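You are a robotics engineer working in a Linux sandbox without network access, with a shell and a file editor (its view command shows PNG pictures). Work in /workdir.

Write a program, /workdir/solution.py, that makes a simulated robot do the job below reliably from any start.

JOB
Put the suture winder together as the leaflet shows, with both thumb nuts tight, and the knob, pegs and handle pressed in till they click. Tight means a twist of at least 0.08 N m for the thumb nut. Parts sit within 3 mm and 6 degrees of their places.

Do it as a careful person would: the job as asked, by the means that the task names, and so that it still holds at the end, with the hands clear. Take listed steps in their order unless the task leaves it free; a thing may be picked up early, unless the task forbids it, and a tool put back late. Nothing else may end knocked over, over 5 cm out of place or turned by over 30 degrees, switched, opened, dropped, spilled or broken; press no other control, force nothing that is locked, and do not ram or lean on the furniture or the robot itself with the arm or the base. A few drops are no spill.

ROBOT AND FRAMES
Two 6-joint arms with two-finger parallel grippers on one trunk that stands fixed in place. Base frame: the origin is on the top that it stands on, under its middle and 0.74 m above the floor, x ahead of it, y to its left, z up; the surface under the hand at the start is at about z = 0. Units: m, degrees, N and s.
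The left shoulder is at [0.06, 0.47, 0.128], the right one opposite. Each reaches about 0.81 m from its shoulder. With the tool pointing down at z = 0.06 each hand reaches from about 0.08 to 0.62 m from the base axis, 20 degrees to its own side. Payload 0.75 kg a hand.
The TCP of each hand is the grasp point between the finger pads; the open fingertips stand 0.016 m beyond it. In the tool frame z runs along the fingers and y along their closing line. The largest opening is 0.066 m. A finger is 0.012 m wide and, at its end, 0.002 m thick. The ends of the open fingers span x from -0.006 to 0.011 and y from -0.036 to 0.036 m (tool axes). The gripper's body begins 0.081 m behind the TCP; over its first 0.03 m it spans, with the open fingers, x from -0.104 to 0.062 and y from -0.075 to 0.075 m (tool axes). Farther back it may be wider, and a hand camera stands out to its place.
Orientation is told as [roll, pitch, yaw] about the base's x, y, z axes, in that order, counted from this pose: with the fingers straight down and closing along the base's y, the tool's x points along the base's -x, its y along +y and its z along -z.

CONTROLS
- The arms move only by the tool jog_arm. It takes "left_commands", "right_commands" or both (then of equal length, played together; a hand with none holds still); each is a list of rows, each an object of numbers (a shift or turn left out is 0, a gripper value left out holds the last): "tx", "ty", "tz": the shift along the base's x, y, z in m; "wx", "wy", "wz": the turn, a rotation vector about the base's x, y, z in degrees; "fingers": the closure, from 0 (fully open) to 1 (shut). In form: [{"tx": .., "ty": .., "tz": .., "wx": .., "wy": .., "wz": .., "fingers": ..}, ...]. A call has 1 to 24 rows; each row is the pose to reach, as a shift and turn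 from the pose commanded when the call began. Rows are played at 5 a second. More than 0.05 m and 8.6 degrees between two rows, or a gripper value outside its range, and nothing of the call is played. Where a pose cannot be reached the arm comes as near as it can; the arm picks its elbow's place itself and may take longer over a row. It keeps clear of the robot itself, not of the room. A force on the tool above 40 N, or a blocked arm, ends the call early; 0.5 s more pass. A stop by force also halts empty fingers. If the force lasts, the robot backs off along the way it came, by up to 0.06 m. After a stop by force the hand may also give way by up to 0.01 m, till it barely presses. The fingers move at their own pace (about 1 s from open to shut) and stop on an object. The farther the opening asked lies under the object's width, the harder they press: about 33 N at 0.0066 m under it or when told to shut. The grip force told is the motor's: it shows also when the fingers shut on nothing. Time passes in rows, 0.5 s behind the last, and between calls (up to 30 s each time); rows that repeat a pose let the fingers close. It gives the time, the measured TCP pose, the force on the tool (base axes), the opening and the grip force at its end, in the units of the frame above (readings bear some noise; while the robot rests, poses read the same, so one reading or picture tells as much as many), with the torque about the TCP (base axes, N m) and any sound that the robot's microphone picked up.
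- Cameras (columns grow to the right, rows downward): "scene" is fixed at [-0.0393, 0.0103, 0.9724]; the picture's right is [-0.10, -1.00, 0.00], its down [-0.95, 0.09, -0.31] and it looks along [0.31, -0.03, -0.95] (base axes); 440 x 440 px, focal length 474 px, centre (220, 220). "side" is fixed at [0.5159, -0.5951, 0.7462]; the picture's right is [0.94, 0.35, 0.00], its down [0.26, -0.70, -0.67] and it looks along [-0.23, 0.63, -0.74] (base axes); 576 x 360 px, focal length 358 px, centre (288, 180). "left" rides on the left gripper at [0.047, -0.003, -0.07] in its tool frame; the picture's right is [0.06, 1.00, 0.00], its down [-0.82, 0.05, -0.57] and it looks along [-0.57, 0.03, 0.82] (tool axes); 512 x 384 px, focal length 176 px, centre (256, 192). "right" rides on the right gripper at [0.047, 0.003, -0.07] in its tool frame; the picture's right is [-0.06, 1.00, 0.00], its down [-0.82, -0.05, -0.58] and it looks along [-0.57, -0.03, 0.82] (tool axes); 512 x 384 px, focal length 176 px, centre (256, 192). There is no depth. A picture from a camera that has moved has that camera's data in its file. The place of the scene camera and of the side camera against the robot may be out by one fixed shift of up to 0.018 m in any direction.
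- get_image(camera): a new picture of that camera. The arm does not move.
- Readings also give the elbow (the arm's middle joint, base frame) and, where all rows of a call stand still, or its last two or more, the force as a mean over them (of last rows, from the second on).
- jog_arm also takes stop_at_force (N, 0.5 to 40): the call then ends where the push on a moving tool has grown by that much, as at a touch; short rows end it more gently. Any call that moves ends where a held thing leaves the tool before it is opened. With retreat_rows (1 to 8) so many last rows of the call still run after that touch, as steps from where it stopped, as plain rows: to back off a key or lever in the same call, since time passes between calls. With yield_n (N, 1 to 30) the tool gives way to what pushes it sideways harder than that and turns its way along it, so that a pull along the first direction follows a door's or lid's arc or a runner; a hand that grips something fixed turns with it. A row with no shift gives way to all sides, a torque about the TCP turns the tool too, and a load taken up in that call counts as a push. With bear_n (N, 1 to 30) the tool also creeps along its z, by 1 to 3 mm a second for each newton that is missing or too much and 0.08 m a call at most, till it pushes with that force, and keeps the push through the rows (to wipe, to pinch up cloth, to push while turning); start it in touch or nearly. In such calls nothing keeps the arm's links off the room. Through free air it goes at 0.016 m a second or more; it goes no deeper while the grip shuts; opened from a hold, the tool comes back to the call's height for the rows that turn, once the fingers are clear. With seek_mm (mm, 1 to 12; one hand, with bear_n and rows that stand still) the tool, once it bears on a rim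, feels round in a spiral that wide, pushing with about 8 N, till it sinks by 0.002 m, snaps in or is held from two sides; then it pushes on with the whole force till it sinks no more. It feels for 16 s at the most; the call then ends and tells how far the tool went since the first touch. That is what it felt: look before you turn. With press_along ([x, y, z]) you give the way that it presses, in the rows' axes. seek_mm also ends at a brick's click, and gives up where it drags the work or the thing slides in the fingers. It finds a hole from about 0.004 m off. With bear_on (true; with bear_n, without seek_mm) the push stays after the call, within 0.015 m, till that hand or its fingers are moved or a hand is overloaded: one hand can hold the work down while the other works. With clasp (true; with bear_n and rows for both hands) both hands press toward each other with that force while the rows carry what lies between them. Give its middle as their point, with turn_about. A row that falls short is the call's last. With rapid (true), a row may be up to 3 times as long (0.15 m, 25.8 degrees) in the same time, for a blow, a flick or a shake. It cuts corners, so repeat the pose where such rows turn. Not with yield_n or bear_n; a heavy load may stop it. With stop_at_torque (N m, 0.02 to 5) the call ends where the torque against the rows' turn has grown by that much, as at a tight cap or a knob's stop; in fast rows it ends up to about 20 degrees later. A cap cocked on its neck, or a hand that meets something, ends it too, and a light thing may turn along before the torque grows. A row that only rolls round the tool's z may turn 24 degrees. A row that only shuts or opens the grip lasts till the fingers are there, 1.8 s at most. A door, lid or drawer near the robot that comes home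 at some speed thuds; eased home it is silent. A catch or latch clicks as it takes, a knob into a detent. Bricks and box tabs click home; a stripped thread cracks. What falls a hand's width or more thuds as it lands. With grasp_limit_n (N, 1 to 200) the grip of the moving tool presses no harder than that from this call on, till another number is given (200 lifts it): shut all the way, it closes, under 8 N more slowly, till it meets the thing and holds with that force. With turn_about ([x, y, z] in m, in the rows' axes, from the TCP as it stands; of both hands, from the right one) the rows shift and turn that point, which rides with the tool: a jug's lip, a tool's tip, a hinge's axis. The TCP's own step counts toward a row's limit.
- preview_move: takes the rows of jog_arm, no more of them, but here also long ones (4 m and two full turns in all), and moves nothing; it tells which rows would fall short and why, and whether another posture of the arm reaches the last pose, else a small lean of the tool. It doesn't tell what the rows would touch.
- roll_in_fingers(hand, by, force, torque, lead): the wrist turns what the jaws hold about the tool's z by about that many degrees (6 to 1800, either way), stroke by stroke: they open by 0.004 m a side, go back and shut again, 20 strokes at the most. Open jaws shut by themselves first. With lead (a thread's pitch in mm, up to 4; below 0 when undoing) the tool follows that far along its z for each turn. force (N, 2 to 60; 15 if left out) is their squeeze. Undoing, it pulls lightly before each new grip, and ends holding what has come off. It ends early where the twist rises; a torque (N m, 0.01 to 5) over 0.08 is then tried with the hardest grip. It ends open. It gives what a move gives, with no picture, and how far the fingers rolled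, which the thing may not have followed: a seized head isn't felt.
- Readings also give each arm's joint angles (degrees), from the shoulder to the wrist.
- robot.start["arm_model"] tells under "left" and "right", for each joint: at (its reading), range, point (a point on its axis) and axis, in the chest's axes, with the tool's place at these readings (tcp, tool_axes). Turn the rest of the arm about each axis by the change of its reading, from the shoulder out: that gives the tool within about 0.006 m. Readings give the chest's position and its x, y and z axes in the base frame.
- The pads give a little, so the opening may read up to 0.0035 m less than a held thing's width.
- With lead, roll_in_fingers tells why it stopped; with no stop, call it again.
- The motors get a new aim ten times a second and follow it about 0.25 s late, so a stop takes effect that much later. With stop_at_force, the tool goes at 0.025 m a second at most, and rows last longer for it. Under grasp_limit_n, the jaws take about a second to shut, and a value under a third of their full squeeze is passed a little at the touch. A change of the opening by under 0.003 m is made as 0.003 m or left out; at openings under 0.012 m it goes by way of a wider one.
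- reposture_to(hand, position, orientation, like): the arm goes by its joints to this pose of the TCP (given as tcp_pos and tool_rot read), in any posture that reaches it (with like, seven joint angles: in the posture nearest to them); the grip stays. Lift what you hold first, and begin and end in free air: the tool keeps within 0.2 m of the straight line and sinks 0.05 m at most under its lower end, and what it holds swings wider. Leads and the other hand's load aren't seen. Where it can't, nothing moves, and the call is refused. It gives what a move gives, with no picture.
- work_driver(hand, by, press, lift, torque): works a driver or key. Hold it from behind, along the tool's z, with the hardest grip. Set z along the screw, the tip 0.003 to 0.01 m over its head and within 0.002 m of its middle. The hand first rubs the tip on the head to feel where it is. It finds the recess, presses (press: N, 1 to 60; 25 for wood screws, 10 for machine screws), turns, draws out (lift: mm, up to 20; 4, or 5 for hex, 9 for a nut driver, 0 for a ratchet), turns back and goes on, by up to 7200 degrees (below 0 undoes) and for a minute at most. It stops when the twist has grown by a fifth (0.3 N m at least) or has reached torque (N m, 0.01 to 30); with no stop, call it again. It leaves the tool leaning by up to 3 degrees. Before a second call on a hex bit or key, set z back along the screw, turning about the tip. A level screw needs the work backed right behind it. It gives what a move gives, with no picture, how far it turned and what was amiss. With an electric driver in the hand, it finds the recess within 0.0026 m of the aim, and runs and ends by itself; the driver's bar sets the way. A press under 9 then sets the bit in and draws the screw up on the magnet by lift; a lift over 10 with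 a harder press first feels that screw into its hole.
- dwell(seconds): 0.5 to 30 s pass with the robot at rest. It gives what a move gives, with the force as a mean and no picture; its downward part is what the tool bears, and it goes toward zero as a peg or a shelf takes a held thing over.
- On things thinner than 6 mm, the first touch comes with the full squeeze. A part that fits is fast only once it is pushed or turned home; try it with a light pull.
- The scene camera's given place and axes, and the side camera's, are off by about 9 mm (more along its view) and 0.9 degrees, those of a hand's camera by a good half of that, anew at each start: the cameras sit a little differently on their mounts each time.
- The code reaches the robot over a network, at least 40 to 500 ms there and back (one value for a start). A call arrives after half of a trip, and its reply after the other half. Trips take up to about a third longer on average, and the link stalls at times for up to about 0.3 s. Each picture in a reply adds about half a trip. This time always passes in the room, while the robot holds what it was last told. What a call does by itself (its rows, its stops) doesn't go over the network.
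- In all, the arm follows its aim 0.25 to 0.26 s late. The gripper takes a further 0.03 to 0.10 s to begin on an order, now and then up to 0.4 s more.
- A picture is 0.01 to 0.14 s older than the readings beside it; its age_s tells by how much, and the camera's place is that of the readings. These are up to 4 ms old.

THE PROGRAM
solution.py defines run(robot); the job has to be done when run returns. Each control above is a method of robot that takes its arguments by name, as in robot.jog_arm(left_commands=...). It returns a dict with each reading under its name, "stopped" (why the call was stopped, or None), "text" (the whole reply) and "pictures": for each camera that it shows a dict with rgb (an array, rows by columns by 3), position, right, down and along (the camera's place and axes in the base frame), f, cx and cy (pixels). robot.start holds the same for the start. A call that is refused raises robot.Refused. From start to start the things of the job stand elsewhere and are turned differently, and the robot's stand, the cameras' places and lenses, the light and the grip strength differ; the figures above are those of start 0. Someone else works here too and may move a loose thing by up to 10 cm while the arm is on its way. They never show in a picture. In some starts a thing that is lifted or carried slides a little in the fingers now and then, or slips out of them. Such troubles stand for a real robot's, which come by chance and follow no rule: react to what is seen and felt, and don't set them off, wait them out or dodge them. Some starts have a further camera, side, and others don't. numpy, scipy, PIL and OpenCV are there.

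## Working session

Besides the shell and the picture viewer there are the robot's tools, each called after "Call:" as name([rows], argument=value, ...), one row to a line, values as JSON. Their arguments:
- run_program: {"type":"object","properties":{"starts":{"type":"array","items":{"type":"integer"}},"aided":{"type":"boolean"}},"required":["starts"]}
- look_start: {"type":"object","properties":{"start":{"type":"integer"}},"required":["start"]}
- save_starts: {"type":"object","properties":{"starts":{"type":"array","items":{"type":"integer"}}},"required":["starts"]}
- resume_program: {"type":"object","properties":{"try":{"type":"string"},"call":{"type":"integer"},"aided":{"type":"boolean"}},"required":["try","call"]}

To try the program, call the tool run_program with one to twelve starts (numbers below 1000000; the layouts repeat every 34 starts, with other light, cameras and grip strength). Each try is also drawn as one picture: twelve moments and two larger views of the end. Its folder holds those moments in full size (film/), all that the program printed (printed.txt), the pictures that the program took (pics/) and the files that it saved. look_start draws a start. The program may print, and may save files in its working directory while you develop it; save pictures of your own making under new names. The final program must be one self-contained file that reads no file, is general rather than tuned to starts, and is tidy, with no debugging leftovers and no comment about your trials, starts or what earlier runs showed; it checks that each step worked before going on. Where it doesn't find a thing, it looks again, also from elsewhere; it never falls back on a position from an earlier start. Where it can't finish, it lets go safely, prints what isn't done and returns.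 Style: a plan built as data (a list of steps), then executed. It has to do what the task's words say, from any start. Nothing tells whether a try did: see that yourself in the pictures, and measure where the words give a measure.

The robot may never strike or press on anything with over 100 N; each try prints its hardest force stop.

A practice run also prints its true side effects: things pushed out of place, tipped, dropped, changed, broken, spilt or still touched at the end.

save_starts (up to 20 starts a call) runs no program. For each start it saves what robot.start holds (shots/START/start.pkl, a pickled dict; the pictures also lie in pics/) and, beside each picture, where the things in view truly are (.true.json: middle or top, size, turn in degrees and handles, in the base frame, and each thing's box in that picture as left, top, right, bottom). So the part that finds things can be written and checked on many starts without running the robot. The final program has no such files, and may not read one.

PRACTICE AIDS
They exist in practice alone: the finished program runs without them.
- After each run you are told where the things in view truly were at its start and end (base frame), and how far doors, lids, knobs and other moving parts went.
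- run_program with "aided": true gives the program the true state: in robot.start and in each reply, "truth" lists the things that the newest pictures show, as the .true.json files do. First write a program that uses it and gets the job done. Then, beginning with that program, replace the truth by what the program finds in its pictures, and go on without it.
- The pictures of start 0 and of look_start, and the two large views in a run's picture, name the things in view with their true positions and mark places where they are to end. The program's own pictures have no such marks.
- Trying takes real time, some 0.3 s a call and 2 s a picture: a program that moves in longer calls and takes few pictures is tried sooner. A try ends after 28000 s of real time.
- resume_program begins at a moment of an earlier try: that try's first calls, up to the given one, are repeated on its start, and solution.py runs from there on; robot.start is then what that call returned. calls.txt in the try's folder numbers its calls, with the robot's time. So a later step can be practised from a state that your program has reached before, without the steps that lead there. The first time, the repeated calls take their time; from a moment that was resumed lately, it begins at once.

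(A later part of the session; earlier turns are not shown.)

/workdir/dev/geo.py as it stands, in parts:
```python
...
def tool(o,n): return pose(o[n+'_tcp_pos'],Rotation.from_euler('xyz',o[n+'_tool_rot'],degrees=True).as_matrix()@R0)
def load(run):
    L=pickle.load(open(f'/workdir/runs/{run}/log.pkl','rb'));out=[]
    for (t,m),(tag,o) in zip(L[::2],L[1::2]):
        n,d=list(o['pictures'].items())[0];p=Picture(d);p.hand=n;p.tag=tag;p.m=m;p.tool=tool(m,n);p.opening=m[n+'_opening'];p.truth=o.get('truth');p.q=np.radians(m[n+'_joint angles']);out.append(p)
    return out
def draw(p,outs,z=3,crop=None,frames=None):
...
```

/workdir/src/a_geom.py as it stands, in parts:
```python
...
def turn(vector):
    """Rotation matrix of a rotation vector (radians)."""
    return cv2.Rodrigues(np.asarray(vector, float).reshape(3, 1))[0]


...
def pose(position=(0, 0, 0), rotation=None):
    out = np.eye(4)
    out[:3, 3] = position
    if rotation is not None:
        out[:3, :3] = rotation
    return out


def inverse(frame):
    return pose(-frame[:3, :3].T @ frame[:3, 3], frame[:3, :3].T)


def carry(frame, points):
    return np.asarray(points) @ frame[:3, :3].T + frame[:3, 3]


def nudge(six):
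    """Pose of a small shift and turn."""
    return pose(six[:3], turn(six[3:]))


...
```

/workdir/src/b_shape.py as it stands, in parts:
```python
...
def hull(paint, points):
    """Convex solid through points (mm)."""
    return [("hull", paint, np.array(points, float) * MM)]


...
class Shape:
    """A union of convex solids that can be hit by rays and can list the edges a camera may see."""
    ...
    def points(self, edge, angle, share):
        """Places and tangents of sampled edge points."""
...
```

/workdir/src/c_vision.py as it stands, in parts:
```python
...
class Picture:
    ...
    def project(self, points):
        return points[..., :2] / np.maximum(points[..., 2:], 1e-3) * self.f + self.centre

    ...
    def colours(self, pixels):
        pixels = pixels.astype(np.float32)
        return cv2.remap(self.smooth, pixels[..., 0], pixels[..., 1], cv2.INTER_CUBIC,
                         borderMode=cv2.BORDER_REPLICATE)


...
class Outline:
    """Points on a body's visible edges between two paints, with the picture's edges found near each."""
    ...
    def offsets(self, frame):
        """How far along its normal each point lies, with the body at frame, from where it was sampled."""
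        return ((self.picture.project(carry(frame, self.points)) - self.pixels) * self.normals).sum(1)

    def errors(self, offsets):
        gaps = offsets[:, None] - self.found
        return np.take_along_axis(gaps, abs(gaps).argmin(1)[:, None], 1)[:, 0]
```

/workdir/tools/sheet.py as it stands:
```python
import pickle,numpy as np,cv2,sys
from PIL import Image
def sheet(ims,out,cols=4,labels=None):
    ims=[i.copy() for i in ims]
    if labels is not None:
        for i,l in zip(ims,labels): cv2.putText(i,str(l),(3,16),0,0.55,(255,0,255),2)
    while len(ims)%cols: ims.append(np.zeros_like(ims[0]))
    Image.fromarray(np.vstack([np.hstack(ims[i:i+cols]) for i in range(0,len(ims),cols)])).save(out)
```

View /workdir/tmp/a.png

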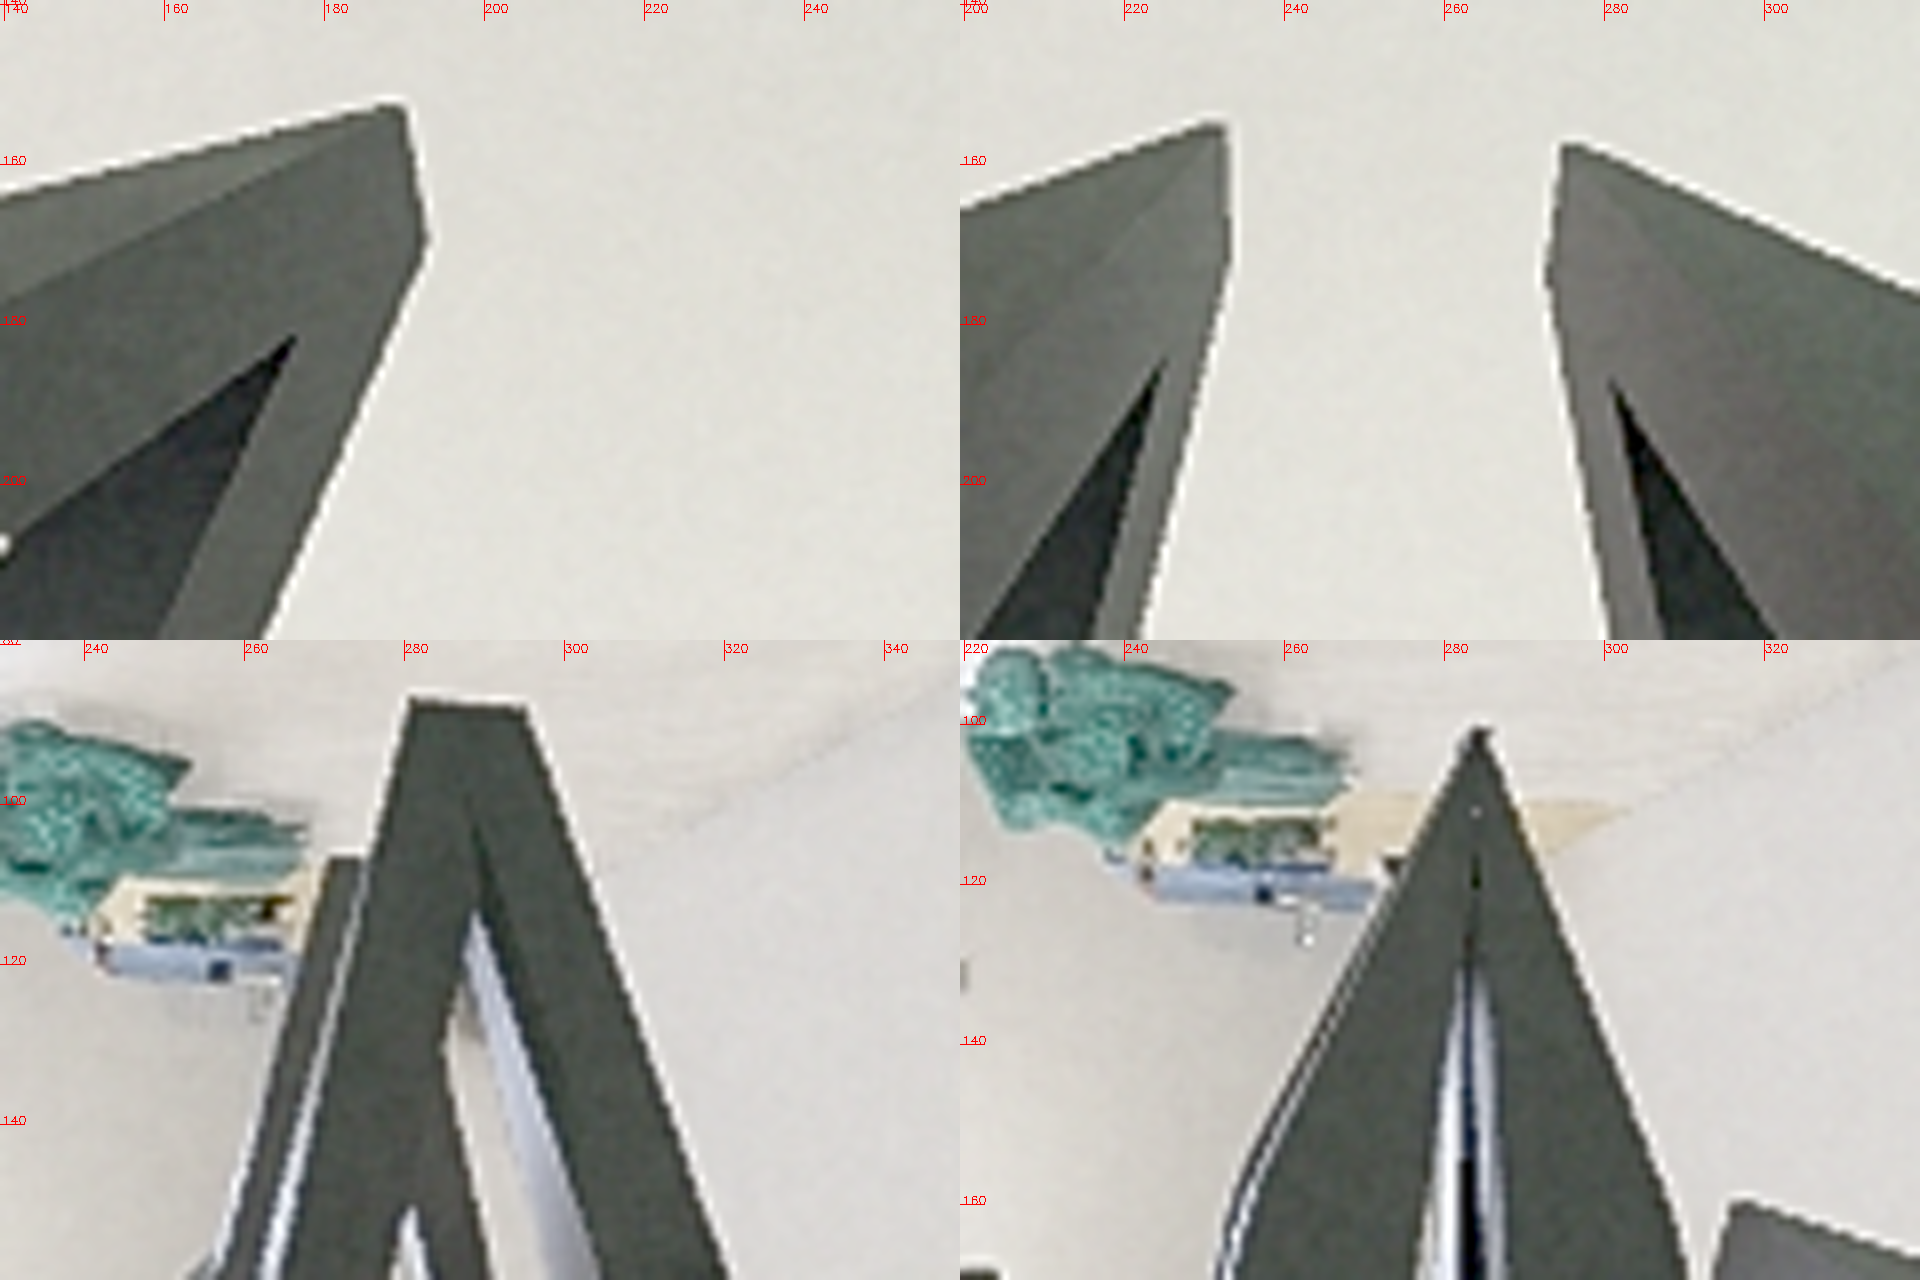

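```bash
cd /workdir; cat >> dev/geo.py <<'E'
def bundle(pics,build,par,sig,place,xs,xsig,reaches,verbose=True,spacing=3.0,shared=None):
    """par: dict of shape/global params; build(par)->dict name->Shape; place(pic,par,x)->list of (name,pose in cam frame,use)
    xs: per-picture vectors with prior sigma xsig (mean 0)"""
    names=[k for k in par if sig.get(k,sig.get('*'))];p0=dict(par);par=dict(par)
    ps=np.array([sig.get(k,sig.get('*')) for k in names])
    for reach in reaches:
        S=build(par);outs=[]
        for p,x in zip(pics,xs):
            pl=place(p,par,x);B=[(S[n],T) for n,T,u in pl]
            outs.append([(k,n,Outline(p,S[n],T,B,reach,spacing)) for k,(n,T,u) in enumerate(pl) if u])
        for sc in (reach*.6,reach*.3,max(.6,reach*.15)):
            S=build(par);Sd=[build({**par,k:par[k]+1e-2}) if not k.startswith('_') else S for k in names]
            H=np.diag(1/ps**2);g=np.array([p0[k]-par[k] for k in names])/ps**2;back=[];allr=[]
            for p,x,O in zip(pics,xs,outs):
                def f(S,par,x):
                    pl=place(p,par,x);r=[]
                    for k,n,o in O:
                        if (id(S[n]),n) not in o.__dict__: o.__dict__[(id(S[n]),n)]=(S[n],S[n].points(*o.key)[0])
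                        o.points=o.__dict__[(id(S[n]),n)][1];r.append(o.offsets(pl[k][1]))
                    return r
                r0=f(S,par,x);e=np.concatenate([o.errors(r) for (k,n,o),r in zip(O,r0)]);r0=np.concatenate(r0)
                w=np.concatenate([1/(1+np.bincount(o.key[0])[o.key[0]]/6) if len(o.points) else [] for k,n,o in O])/0.3**2
                w=w/(1+(e/sc)**2)**2*(abs(e)<100);allr.append(e)
                Jp=np.array([(np.concatenate(f(Sd[i],{**par,k:par[k]+1e-2},x))-r0)/1e-2 for i,k in enumerate(names)]).T.reshape(len(e),-1)
                Jx=np.array([(np.concatenate(f(S,par,x+1e-5*d))-r0)/1e-5 for d in np.eye(len(x))]).T.reshape(len(e),-1)
                f(S,par,x)
                Hx=Jx.T@(w[:,None]*Jx)+np.diag(1/xsig**2);gx=-Jx.T@(w*e)-x/xsig**2;C=Jp.T@(w[:,None]*Jx);Hi=np.linalg.inv(Hx)
                H+=Jp.T@(w[:,None]*Jp)-C@Hi@C.T;g+=-Jp.T@(w*e)-C@Hi@gx;back.append((Hi,gx,C));p.cov=Hi
            d=np.linalg.solve(H,g) if names else np.zeros(0)
            for k,v in zip(names,d): par[k]+=v
            for x,(Hi,gx,C) in zip(xs,back): x+=Hi@(gx-C.T@d)
        e=np.concatenate(allr)
        if verbose: print('reach',reach,'n',len(e),'found',(abs(e)<100).mean().round(2),'in',(abs(e)<.7).mean().round(2),'med',np.median(abs(e[abs(e)<2])).round(3))
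    if verbose and names: print(', '.join(f"{k}={par[k]:.2f}±{s:.2f}" for k,s in zip(names,np.sqrt(np.diag(np.linalg.inv(H))))))
    S=build(par)
    for p,x in zip(pics,xs):
        pl=place(p,par,x);B=[(S[n],T) for n,T,u in pl]
        p.outs=[Outline(p,S[n],T,B,3,spacing) for n,T,u in pl if u];p.frames=[T for n,T,u in pl if u]
    return par
def starts():
    out=[]
    for s in range(34):
        d=pickle.load(open(f'/workdir/shots/{s}/start.pkl','rb'))
        for n in('left','right'):
            p=Picture(d['pictures'][n]);p.hand=n;p.tool=tool(d,n);p.opening=d[n+'_opening'];p.s=s;p.q=np.radians(d[n+'_joint angles']);out.append(p)
    return out
E
cat > tmp/fing.py <<'E'
exec(open('dev/geo.py').read())
P=load('008_start24')[:12]
def build(c):
    out={}
    for s,n in((1,'f+'),(-1,'f-')):
        tip=[(x,s*y,c['z']) for x in(c['a0'],c['a1']) for y in(c['y0'],c['y0']+c['t0'])]
        mid=[(c['b0'],s*c['g'],-24),(c['b1'],s*c['g'],-24),(c['b0'],s*c['t1'],-24),(c['b1'],s*c['t1'],-24)]
        out[n]=Shape(hull('finger',tip+mid)+hull('mask',[(x,s*y,z) for x,y,z in [(c['b0']-1,0,-22),(c['b1']+1,0,-22),(c['b1']+1,15,-22),(c['b0']-1,15,-22),(-24,0,-55),(-24,20,-55),(28,0,-42),(28,22,-42),(28,0,-58),(28,22,-58)]]))
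    return out
par=dict(z=16,a0=-2,a1=7,y0=0,t0=1,b0=-15,b1=17,g=1.3,t1=13)
for h in 'lr':
    for k in range(6): par[f'_{h}{k}']=0
par.update(_l0=-3,_r0=-8,_r2=3,_r1=3)
def place(p,c,x):
    six=np.array([c[f'_{p.hand[0]}{k}'] for k in range(6)])*[MM,MM,MM,DEG,DEG,DEG]
    C=inverse(p.tool)@p.told;C=pose(C[:3,3]+six[:3]+x[:3],turn(six[3:]+x[3:])@C[:3,:3]);p.C=C
    return [(n,inverse(C)@pose((0,s*p.opening/2,0)),True) for s,n in((1,'f+'),(-1,'f-'))]
sig={'*':3,'z':0,'a1':0}
for h in 'lr':
    for k in range(6): sig[f'_{h}{k}']=8 if k<3 else .5
xs=[np.zeros(6) for p in P]
par=bundle(P,build,par,sig,place,xs,np.ones(6)*1e-6,[30,20,12,6,3,3,2])
sheet([draw(P[i],P[i].outs,2) for i in(0,2,4,6)],'tmp/a.png',2)
pickle.dump(par,open('tmp/fing.pkl','wb'))
E
python3 tmp/fing.py
```

```text
reach 30 n 1308 found 0.97 in 0.81 med 0.295
reach 20 n 1329 found 1.0 in 0.91 med 0.273
reach 12 n 1335 found 1.0 in 0.91 med 0.28
reach 6 n 1338 found 1.0 in 0.9 med 0.28
reach 3 n 1333 found 1.0 in 0.89 med 0.262
reach 3 n 1329 found 1.0 in 0.89 med 0.257
reach 2 n 1325 found 1.0 in 0.89 med 0.235
a0=-3.02±0.11, y0=0.03±0.04, t0=1.34±0.16, b0=-16.89±0.50, b1=15.84±0.29, g=3.83±0.18, t1=16.86±0.41, _l0=-1.76±0.51, _l1=1.39±0.23, _l2=-1.10±0.31, _l3=-0.38±0.12, _l4=-0.32±0.35, _l5=-0.06±0.08, _r0=-5.17±0.50, _r1=2.67±0.23, _r2=3.21±0.29, _r3=-0.57±0.12, _r4=0.13±0.35, _r5=-0.02±0.08
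```

View /workdir/tmp/a.png

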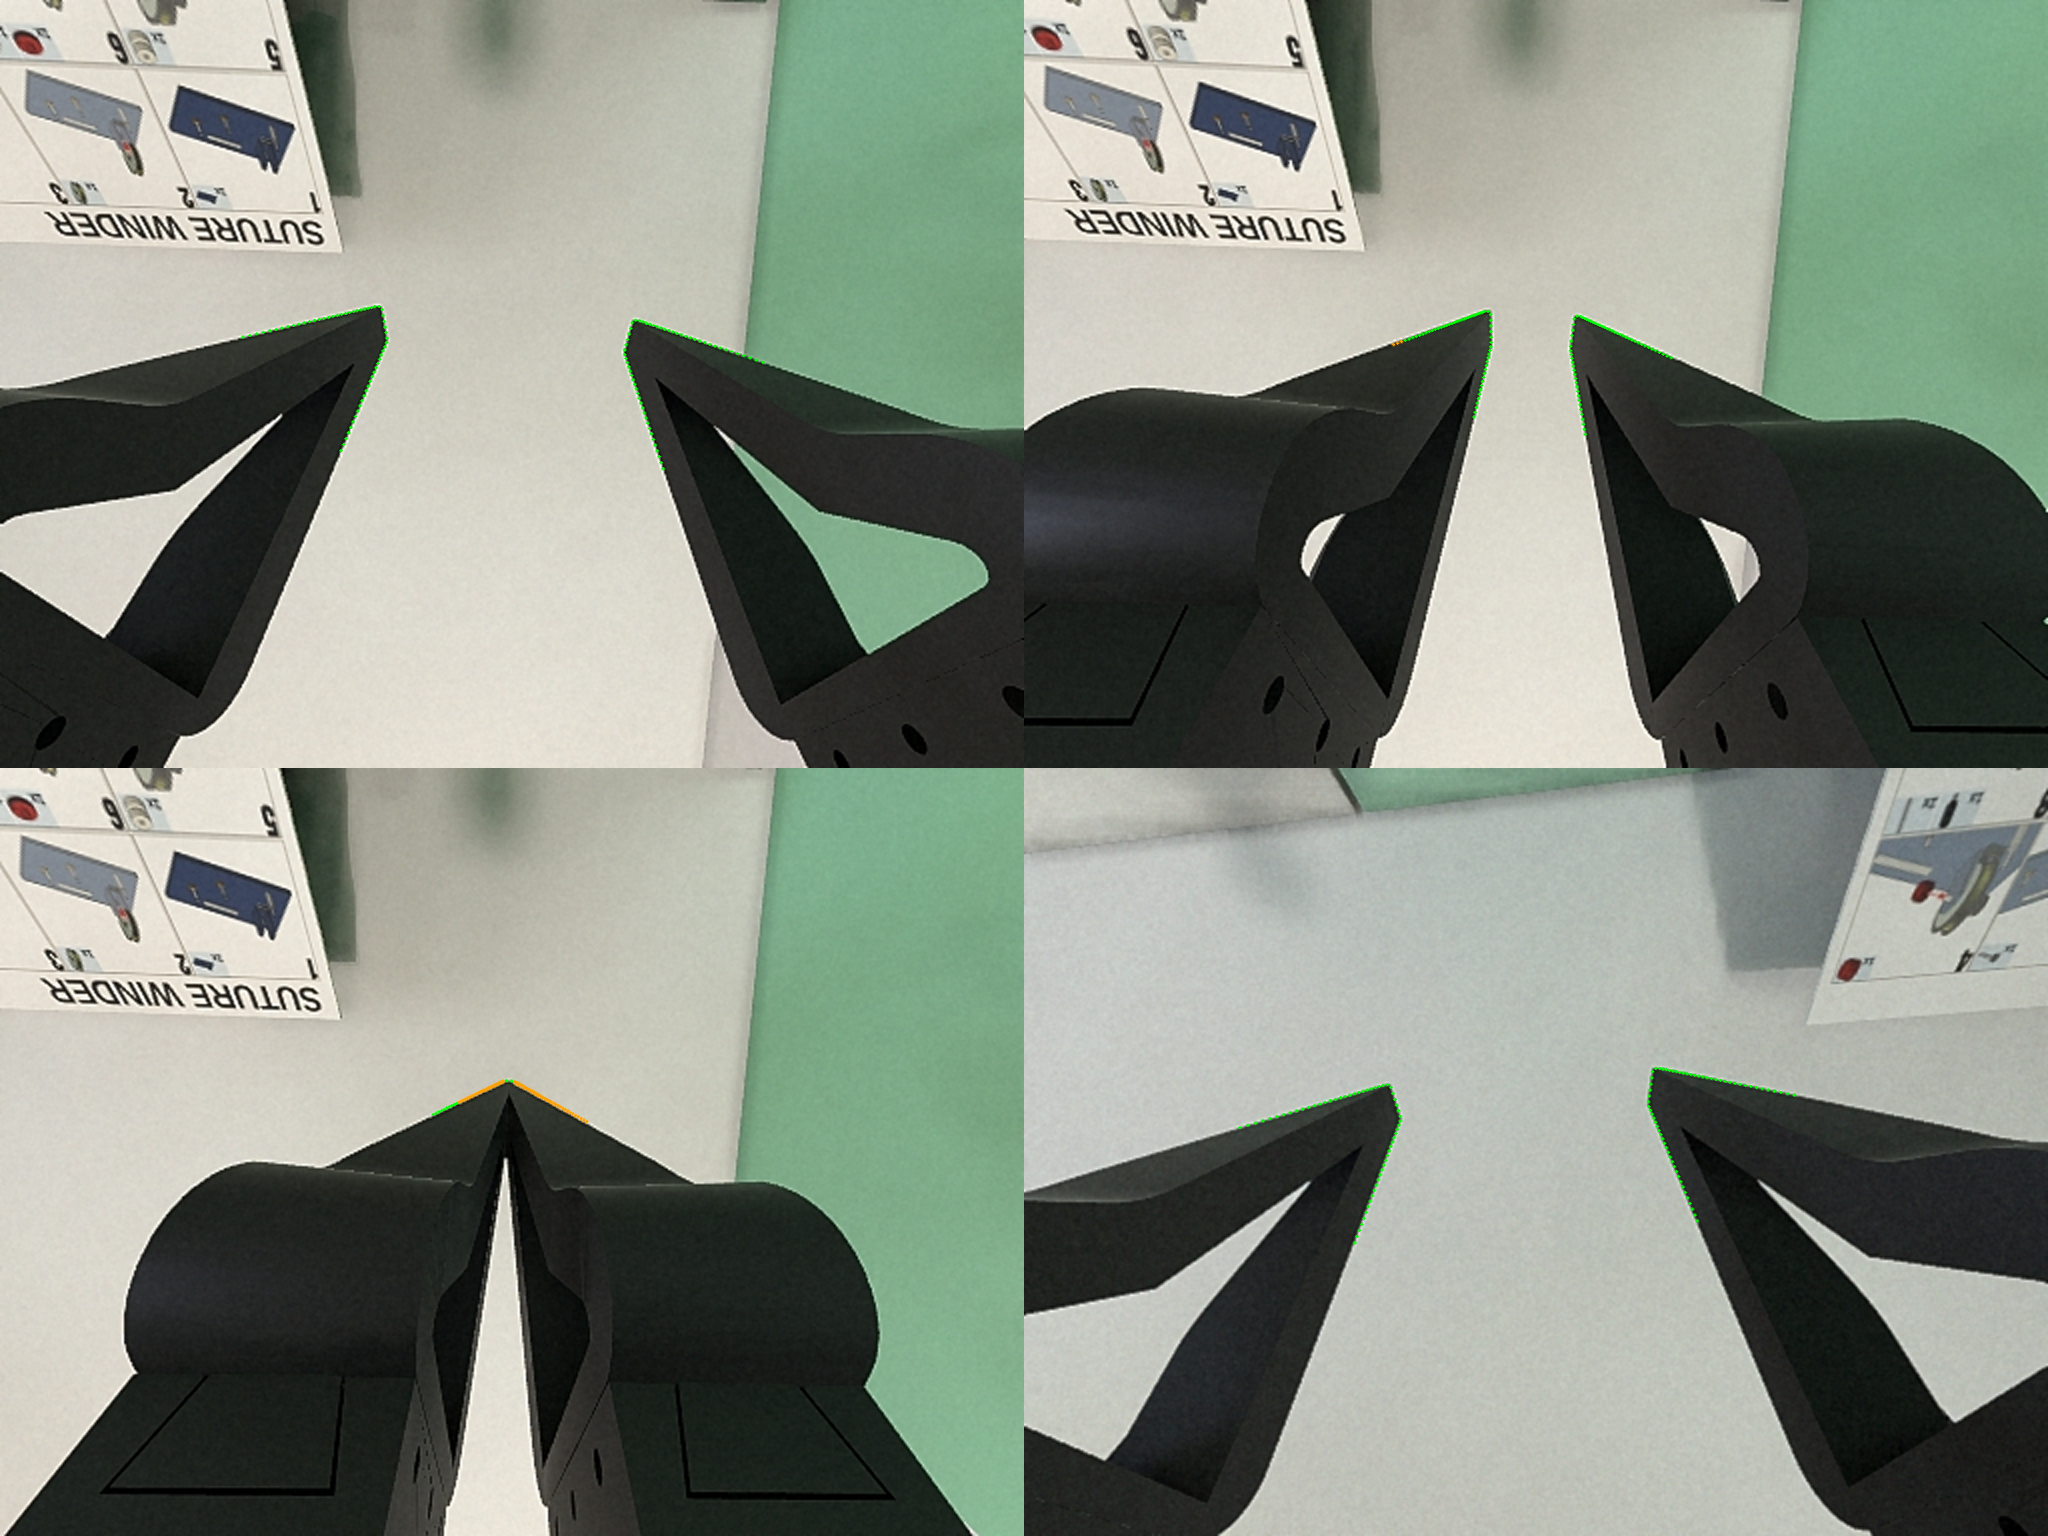

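```bash
cd /workdir; cat > tmp/fing.py <<'E'
exec(open('dev/geo.py').read())
P=[p for p in load('008_start24')[:12] if p.opening>0.015]
def build(c):
    out={}
    for s,n in((1,'f+'),(-1,'f-')):
        L=lambda a,b,z:a+(b-a)*(c['z']-z)/(c['z']+24)
        tip=[(x,s*y,c['z']) for x in(c['a0'],c['a1']) for y in(c['y0'],c['y0']+c['t0'])]
        mid=[(c['b0'],s*c['g'],-24),(c['b1'],s*c['g'],-24),(c['b0'],s*c['t1'],-24),(c['b1'],s*c['t1'],-24)]
        far=[(L(c['a0'],c['b0'],z)+dx,s*(L(c['y0'],c['g'],z)+dy+dx*.0),z) for z in(-24,-48) for dx,dy in((0,0),(3,8),(8,0.3))]
        out[n]=Shape(hull('finger',tip+mid)+hull('finger',far)+hull('mask',[(x,s*y,z) for x,y,z in [(-12,5,-22),(c['b1']+.5,5,-22),(c['b1']+.5,19,-22),(-12,19,-22),(-20,8,-55),(-20,20,-55),(26,8,-42),(26,22,-42),(26,8,-58),(26,22,-58)]]))
    return out
par=pickle.load(open('tmp/fing.pkl','rb'))
def place(p,c,x):
    six=np.array([c[f'_{p.hand[0]}{k}'] for k in range(6)])*[MM,MM,MM,DEG,DEG,DEG]*(not hasattr(p,'s'))
    C=inverse(p.tool)@p.told;x=x*hasattr(p,'s');C=pose(C[:3,3]+six[:3]+x[:3],turn(six[3:]+x[3:])@C[:3,:3]);p.C=C
    return [(n,inverse(C)@pose((0,s*p.opening/2,0)),True) for s,n in((1,'f+'),(-1,'f-'))]
sig={'*':3,'z':0,'a1':0}
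for h in 'lr':
    for k in range(6): sig[f'_{h}{k}']=8 if k<3 else .5
xs=[np.zeros(6) for p in P]
par=bundle(P,build,par,sig,place,xs,np.ones(6)*1e-6,[6,3,3,2])
S=starts();xs2=[np.zeros(6) for p in S];xsig=np.array([4*MM]*3+[.35*DEG]*3)
bundle(S,build,par,{},place,xs2,xsig,[30,25,15,8,4,2])
X=np.array(xs2)/[MM,MM,MM,DEG,DEG,DEG];print(X.mean(0),X.std(0),abs(X).max(0))
q=[np.mean(np.concatenate([abs(o.errors(np.zeros(len(o.points))))<.7 for o in p.outs])) for p in S];print(np.array(q))
sig['z']=sig['a1']=3
par=bundle(P+S,build,par,sig,place,xs+xs2,xsig,[3,2,2])
X=np.array(xs2)/[MM,MM,MM,DEG,DEG,DEG];print(X.mean(0),X.std(0),abs(X).max(0));print(np.sqrt(np.diag(S[0].cov))/[MM,MM,MM,DEG,DEG,DEG],X[48:50])
print(X[::2].mean(0),X[1::2].mean(0))
sheet([draw(p,p.outs,2) for p in(P[0],P[2],S[1],S[int(np.argmin(q))])],'tmp/a.png',2)
pickle.dump(par,open('tmp/fing2.pkl','wb'))
E
time python3 tmp/fing.py
```

```text
reach 6 n 1472 found 0.98 in 0.97 med 0.178
reach 3 n 1484 found 0.97 in 0.96 med 0.157
reach 3 n 1491 found 0.97 in 0.95 med 0.159
reach 2 n 1485 found 0.97 in 0.95 med 0.149
a0=-3.03±0.10, y0=-0.08±0.05, t0=1.54±0.20, b0=-17.90±0.18, b1=14.03±0.26, g=4.12±0.04, t1=21.97±0.65, _l0=-2.19±0.37, _l1=1.29±0.11, _l2=-0.84±0.34, _l3=-0.44±0.05, _l4=-0.16±0.28, _l5=-0.06±0.05, _r0=-6.04±0.35, _r1=2.80±0.11, _r2=3.16±0.31, _r3=-0.46±0.06, _r4=0.68±0.27, _r5=-0.06±0.05
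reach 30 n 11731 found 0.98 in 0.32 med 0.742
reach 25 n 11828 found 0.99 in 0.36 med 0.769
reach 15 n 11913 found 0.98 in 0.74 med 0.256
reach 8 n 11793 found 0.97 in 0.88 med 0.104
reach 4 n 11760 found 0.96 in 0.91 med 0.082
reach 2 n 11750 found 0.95 in 0.92 med 0.077
[-1.14  0.15 -0.24 -0.05  0.11  0.01] [4.71 3.03 5.56 0.31 0.26 0.39] [11.52  9.   11.74  0.71  0.7   1.02]
[0.94 0.9  0.86 0.92 0.95 0.96 0.88 0.94 0.93 0.96 0.95 0.96 0.91 0.92 0.95 0.96 0.91 0.93 0.89 0.92 0.96 0.95 0.9  0.96 0.48 0.93 0.93 0.91 0.94 0.93 0.91 0.94 0.94 0.96 0.92 0.94 0.76 0.76 0.95
 0.94 0.95 0.96 0.92 0.94 0.92 0.94 0.92 0.95 0.93 0.96 0.93 0.94 0.86 0.89 0.95 0.94 0.89 0.93 0.91 0.94 0.91 0.74 0.96 0.88 0.89 0.93 0.88 0.92]
reach 3 n 13230 found 0.96 in 0.93 med 0.079
reach 2 n 13381 found 0.96 in 0.93 med 0.074
reach 2 n 13473 found 0.96 in 0.93 med 0.075
z=17.86±0.17, a0=-2.40±0.47, a1=7.49±0.47, y0=0.16±0.06, t0=1.79±0.07, b0=-17.36±0.47, b1=15.88±0.47, g=4.25±0.04, t1=20.31±0.29, _l0=-1.20±0.47, _l1=1.28±0.11, _l2=0.20±0.13, _l3=-0.43±0.05, _l4=-0.20±0.08, _l5=-0.08±0.05, _r0=-4.95±0.47, _r1=2.78±0.10, _r2=4.31±0.11, _r3=-0.50±0.05, _r4=0.54±0.09, _r5=-0.06±0.05
[-0.1   0.2   0.88 -0.04  0.01  0.04] [4.66 2.92 5.72 0.3  0.26 0.34] [12.42  8.   12.51  0.79  0.58  0.91]
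[0.15 0.24 0.21 0.1  0.13 0.1 ] [[-0.51  0.95  1.07 -0.42 -0.15 -0.05]
 [-5.46  3.27  4.66 -0.2   0.38  0.28]]
[-0.59 -0.21  0.77 -0.15  0.   -0.17] [0.4  0.62 0.98 0.07 0.01 0.24]
real	0m11.447s
user	0m11.091s
sys	0m0.519s
```

View /workdir/tmp/a.png

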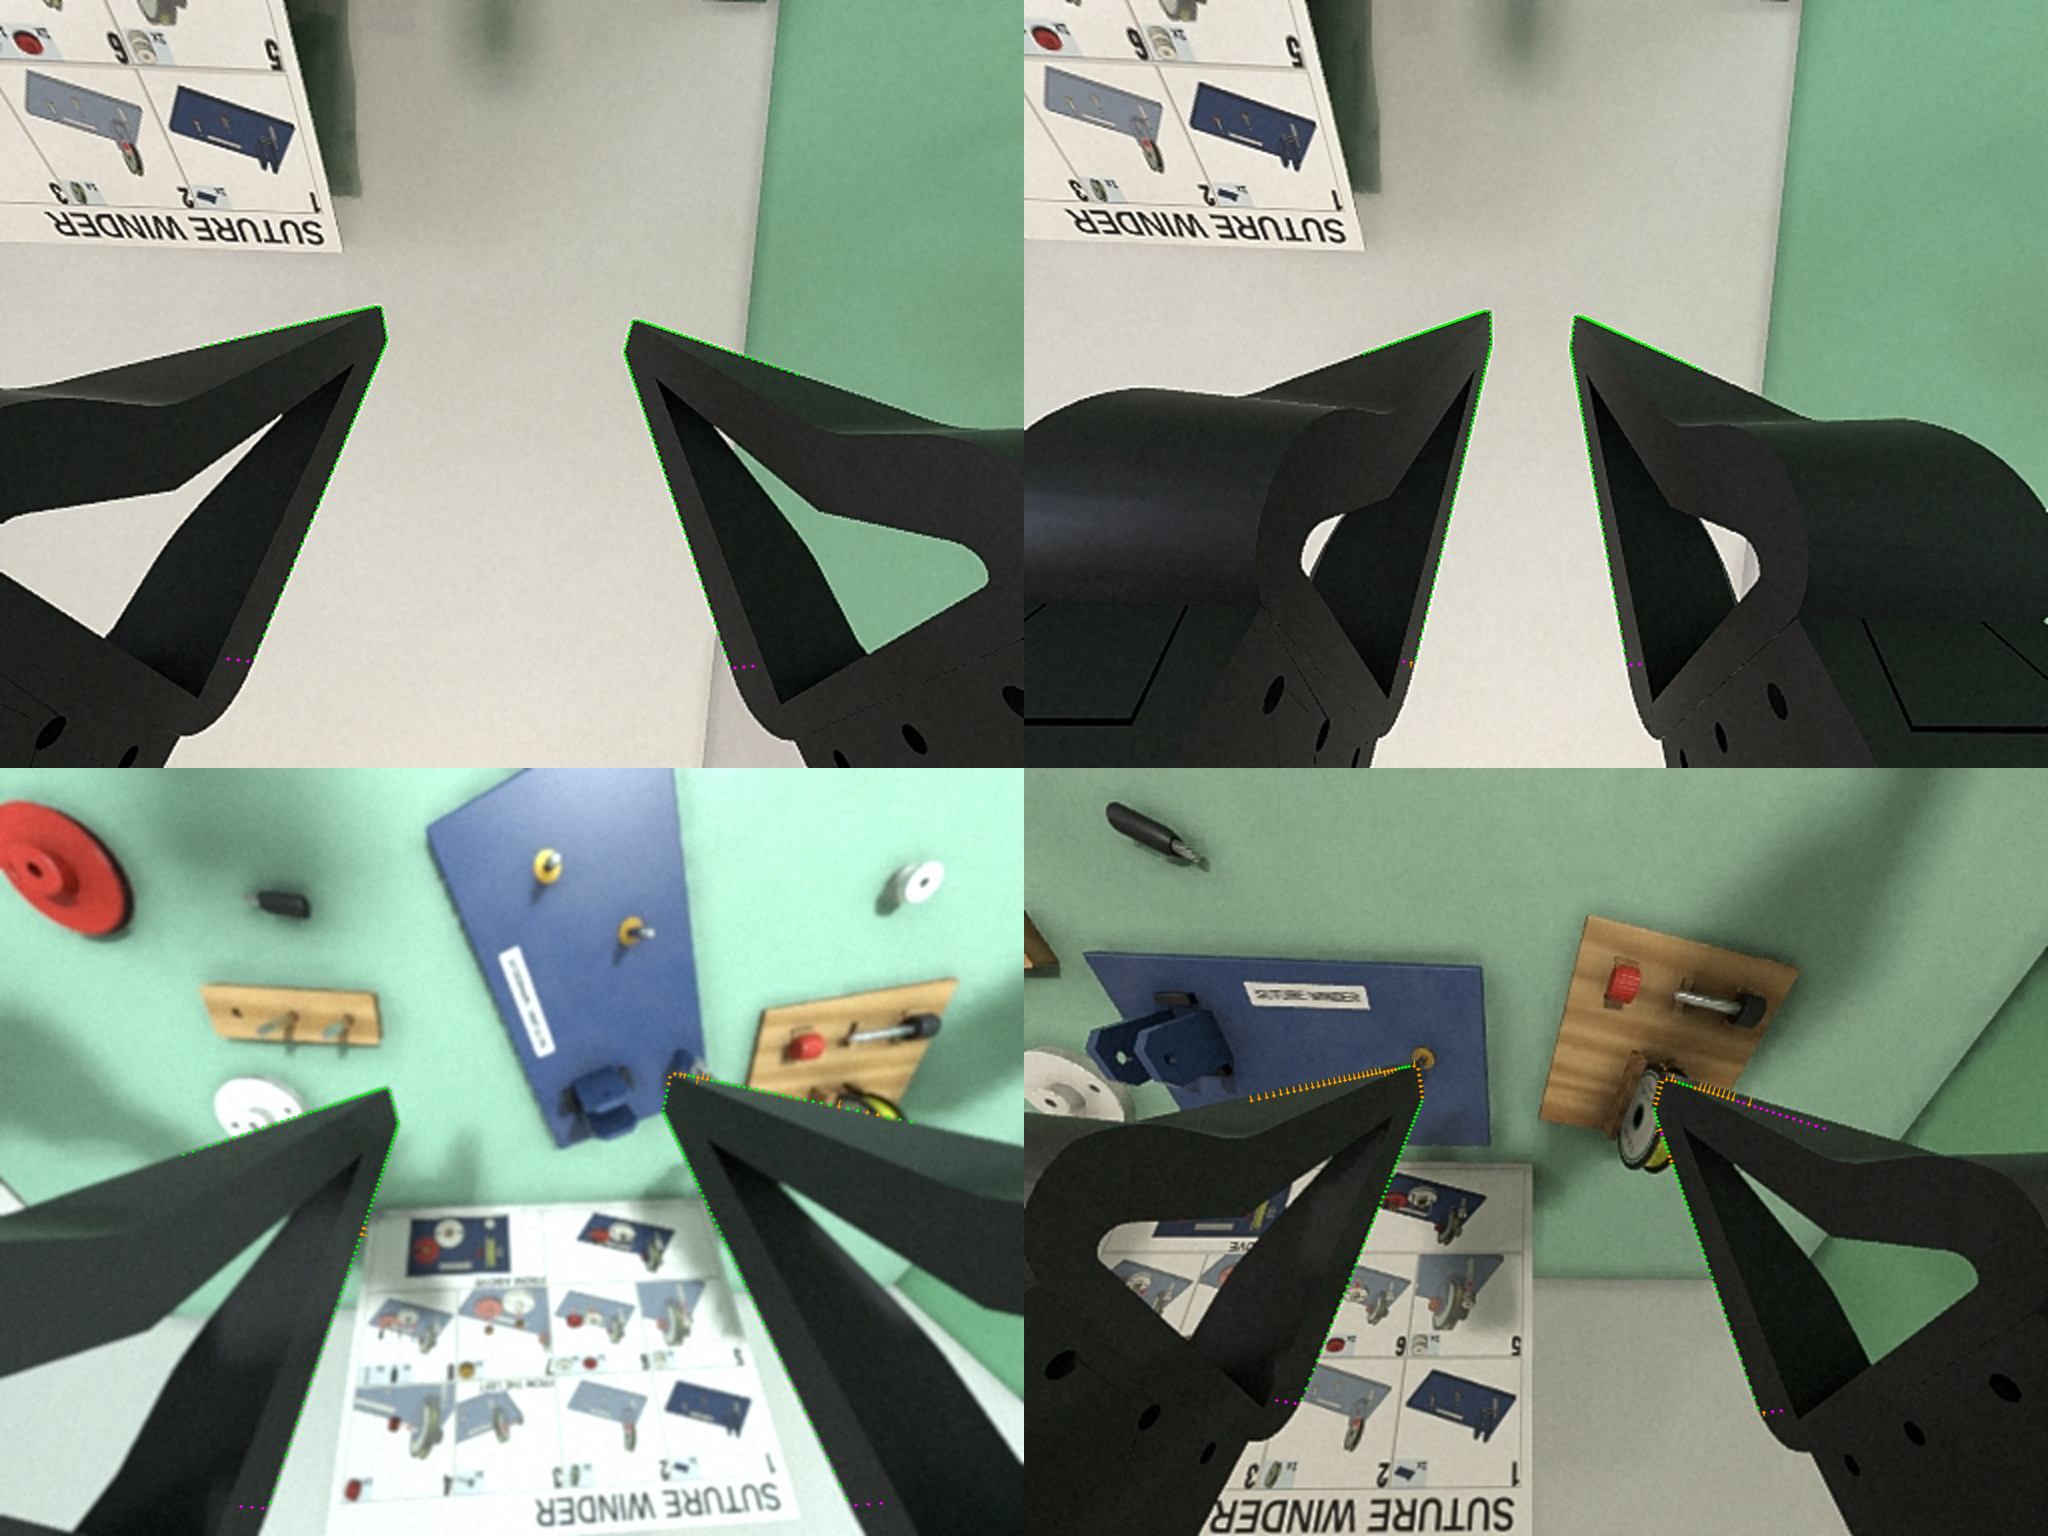

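```bash
cd /workdir; cat >> dev/geo.py <<'E'
FP=pickle.load(open('/workdir/tmp/fing2.pkl','rb'))
def fingers(c=FP):
    out={}
    for s,n in((1,'f+'),(-1,'f-')):
        L=lambda a,b,z:a+(b-a)*(c['z']-z)/(c['z']+24)
        tip=[(x,s*y,c['z']) for x in(c['a0'],c['a1']) for y in(c['y0'],c['y0']+c['t0'])]
        mid=[(c['b0'],s*c['g'],-24),(c['b1'],s*c['g'],-24),(c['b0'],s*c['t1'],-24),(c['b1'],s*c['t1'],-24)]
        out[n]=Shape(hull('finger',tip+mid)+hull('mask',[(x,s*y,z) for x,y,z in [(-18,3,-22),(c['b1']+.5,3,-22),(c['b1']+.5,21,-22),(-18,21,-22),(-32,6,-58),(-32,24,-58),(28,6,-40),(28,26,-40),(30,6,-70),(30,26,-70)]]))
    return out
FS=fingers()
def mount24(p):
    six=np.array([FP[f'_{p.hand[0]}{k}'] for k in range(6)])*[MM,MM,MM,DEG,DEG,DEG]
    C=inverse(p.tool)@p.told;return pose(C[:3,3]+six[:3],turn(six[3:])@C[:3,:3])
def fing(p): return [(n,inverse(p.C)@pose((0,s*p.opening/2,0)),False) for s,n in((1,'f+'),(-1,'f-'))]
def cam(p,x): return p.tool@nudge(x)@p.C
E
cat > tmp/b1.py <<'E'
exec(open('dev/geo.py').read())
A=load('006_start24')
for p in A: p.C=mount24(p)
P=[p for p in A if p.tag=='base']
def build(c): return {**FS,'base':Shape(box('blue',(-145,145),(-82.5,82.5),(0,c['h']),c['bev'])),'table':Shape(box('table',(-600,600),(-600,600),(-10,0)))}
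W=pose((.322,.0305,0),rz(-95*DEG))
def place(p,c,x):
    T=inverse(cam(p,x))@W
    return [('base',T,True),('table',T,False)]+fing(p)
xs=[np.zeros(6) for p in P];xsig=np.array([8*MM]*3+[3*DEG]*3)
par=dict(h=12,bev=1)
bundle(P,build,par,{},place,xs,xsig,[30,30,20,10,5])
par=bundle(P,build,par,{'*':2},place,xs,xsig,[5,3,3])
print(np.array(xs)/[MM,MM,MM,DEG,DEG,DEG])
sheet([draw(p,p.outs,1) for p in P[::2]][:16],'tmp/a.png',4)
def rect(p,x,z,k=3):
    g=np.stack(np.meshgrid(np.arange(-150,150,1/k),-np.arange(-90,90,1/k),[z]),-1)[:,:,0]*MM
    im=p.colours(p.project(carry(inverse(cam(p,x))@W,g))).clip(0,255).astype(np.uint8)
    for v in range(-140,141,20): cv2.putText(im,str(v),((v+150)*k,12),0,.4,(255,0,0));cv2.line(im,((v+150)*k,0),((v+150)*k,20),(255,0,0))
    for v in range(-80,81,20): cv2.putText(im,str(v),(0,(90-v)*k),0,.4,(255,0,0));cv2.line(im,(0,(90-v)*k),(20,(90-v)*k),(255,0,0))
    return im
sheet([rect(P[i],xs[i],par['h']) for i in(3,5,21,27)],'tmp/b.png',2)
pickle.dump(xs,open('tmp/bx.pkl','wb'))
E
time python3 tmp/b1.py
```

```text
reach 30 n 5528 found 0.96 in 0.74 med 0.216
reach 30 n 5691 found 0.97 in 0.8 med 0.175
reach 20 n 5687 found 0.96 in 0.85 med 0.13
reach 10 n 5684 found 0.94 in 0.89 med 0.097
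reach 5 n 5713 found 0.94 in 0.89 med 0.084
reach 5 n 5693 found 0.94 in 0.89 med 0.08
reach 3 n 7952 found 0.92 in 0.88 med 0.07
reach 3 n 9378 found 0.93 in 0.88 med 0.076
h=15.41±1.02, bev=0.00±0.03
[[  2.58   2.82  -1.24   2.46   1.99  -0.32]
 [  4.43   3.46  -4.71   2.98   2.05  -0.19]
 [ -2.73   0.59  -0.28   2.55   1.75   0.73]
 [ -1.05   0.33  -1.37   1.54   2.1    0.85]
 [ -0.83   0.54  -1.59   1.59   2.09   0.91]
 [ -0.71   0.47   2.36   2.23   1.86   0.41]
 [ -0.72   0.56   2.25   2.25   1.85   0.4 ]
 [  0.23  -5.63  -4.21  -1.13  -3.09  -0.46]
 [  3.04  -4.21  -1.04   0.96  -2.63  -0.95]
 [  2.69  -2.91   1.04  -0.08  -2.93   0.19]
 [  4.07  -0.31   0.65   2.08  -2.26   0.77]
 [  4.37   1.66  -1.08   2.4    0.57   0.72]
 [  2.21   0.48   4.2    3.12  -0.2    0.  ]
 [  0.63   1.19   3.7    3.14   0.54   0.57]
 [  9.28   2.42   5.59   3.16   0.28  -0.68]
 [  1.12   3.91   2.9    2.61   2.03   0.51]
 [ -6.14  -1.24   5.69   2.79  -0.12   0.71]
 [ -9.06  -4.13  -6.86   2.05  -0.21   1.45]
 [-11.75  -2.33  -7.43   1.33  -1.05   1.4 ]
 [ -7.18  -5.28  -7.61   2.     0.17   1.37]
 [ -6.01  -5.28  -8.08   1.99   0.25   1.38]
 [ -3.18  -0.51  -3.01   1.66  -1.25   2.31]
 [  1.68  -1.97  -4.2    1.21   1.85   2.34]
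 [  5.25  -0.11  -3.84  -0.04   1.14   1.49]
 [ -0.16  -1.56  -1.08   1.48  -0.13   1.04]
 [ -2.92  -1.37  -1.63   1.28  -1.76   1.71]
 [  4.26  -1.13  -2.57  -0.43   1.57   2.01]
 [ -2.79  -0.84  -2.05   1.31  -1.43   2.24]
 [  4.21  -3.3   -2.35   1.08   1.33   2.23]
 [  4.54  -0.15  -2.33   0.25   1.23   1.45]
 [  8.93 -39.12 -19.74  -2.97   5.25   4.26]
 [ -2.94  -1.33  -1.42   1.1   -1.49   1.76]
 [  3.33   1.05  -1.71   0.58   2.     2.46]
 [  4.07  -0.21  -1.93   0.42   1.29   1.43]
 [ -0.22  -2.86  -1.25   1.37   0.03   1.27]]
real	0m6.778s
user	0m6.503s
sys	0m0.476s
```

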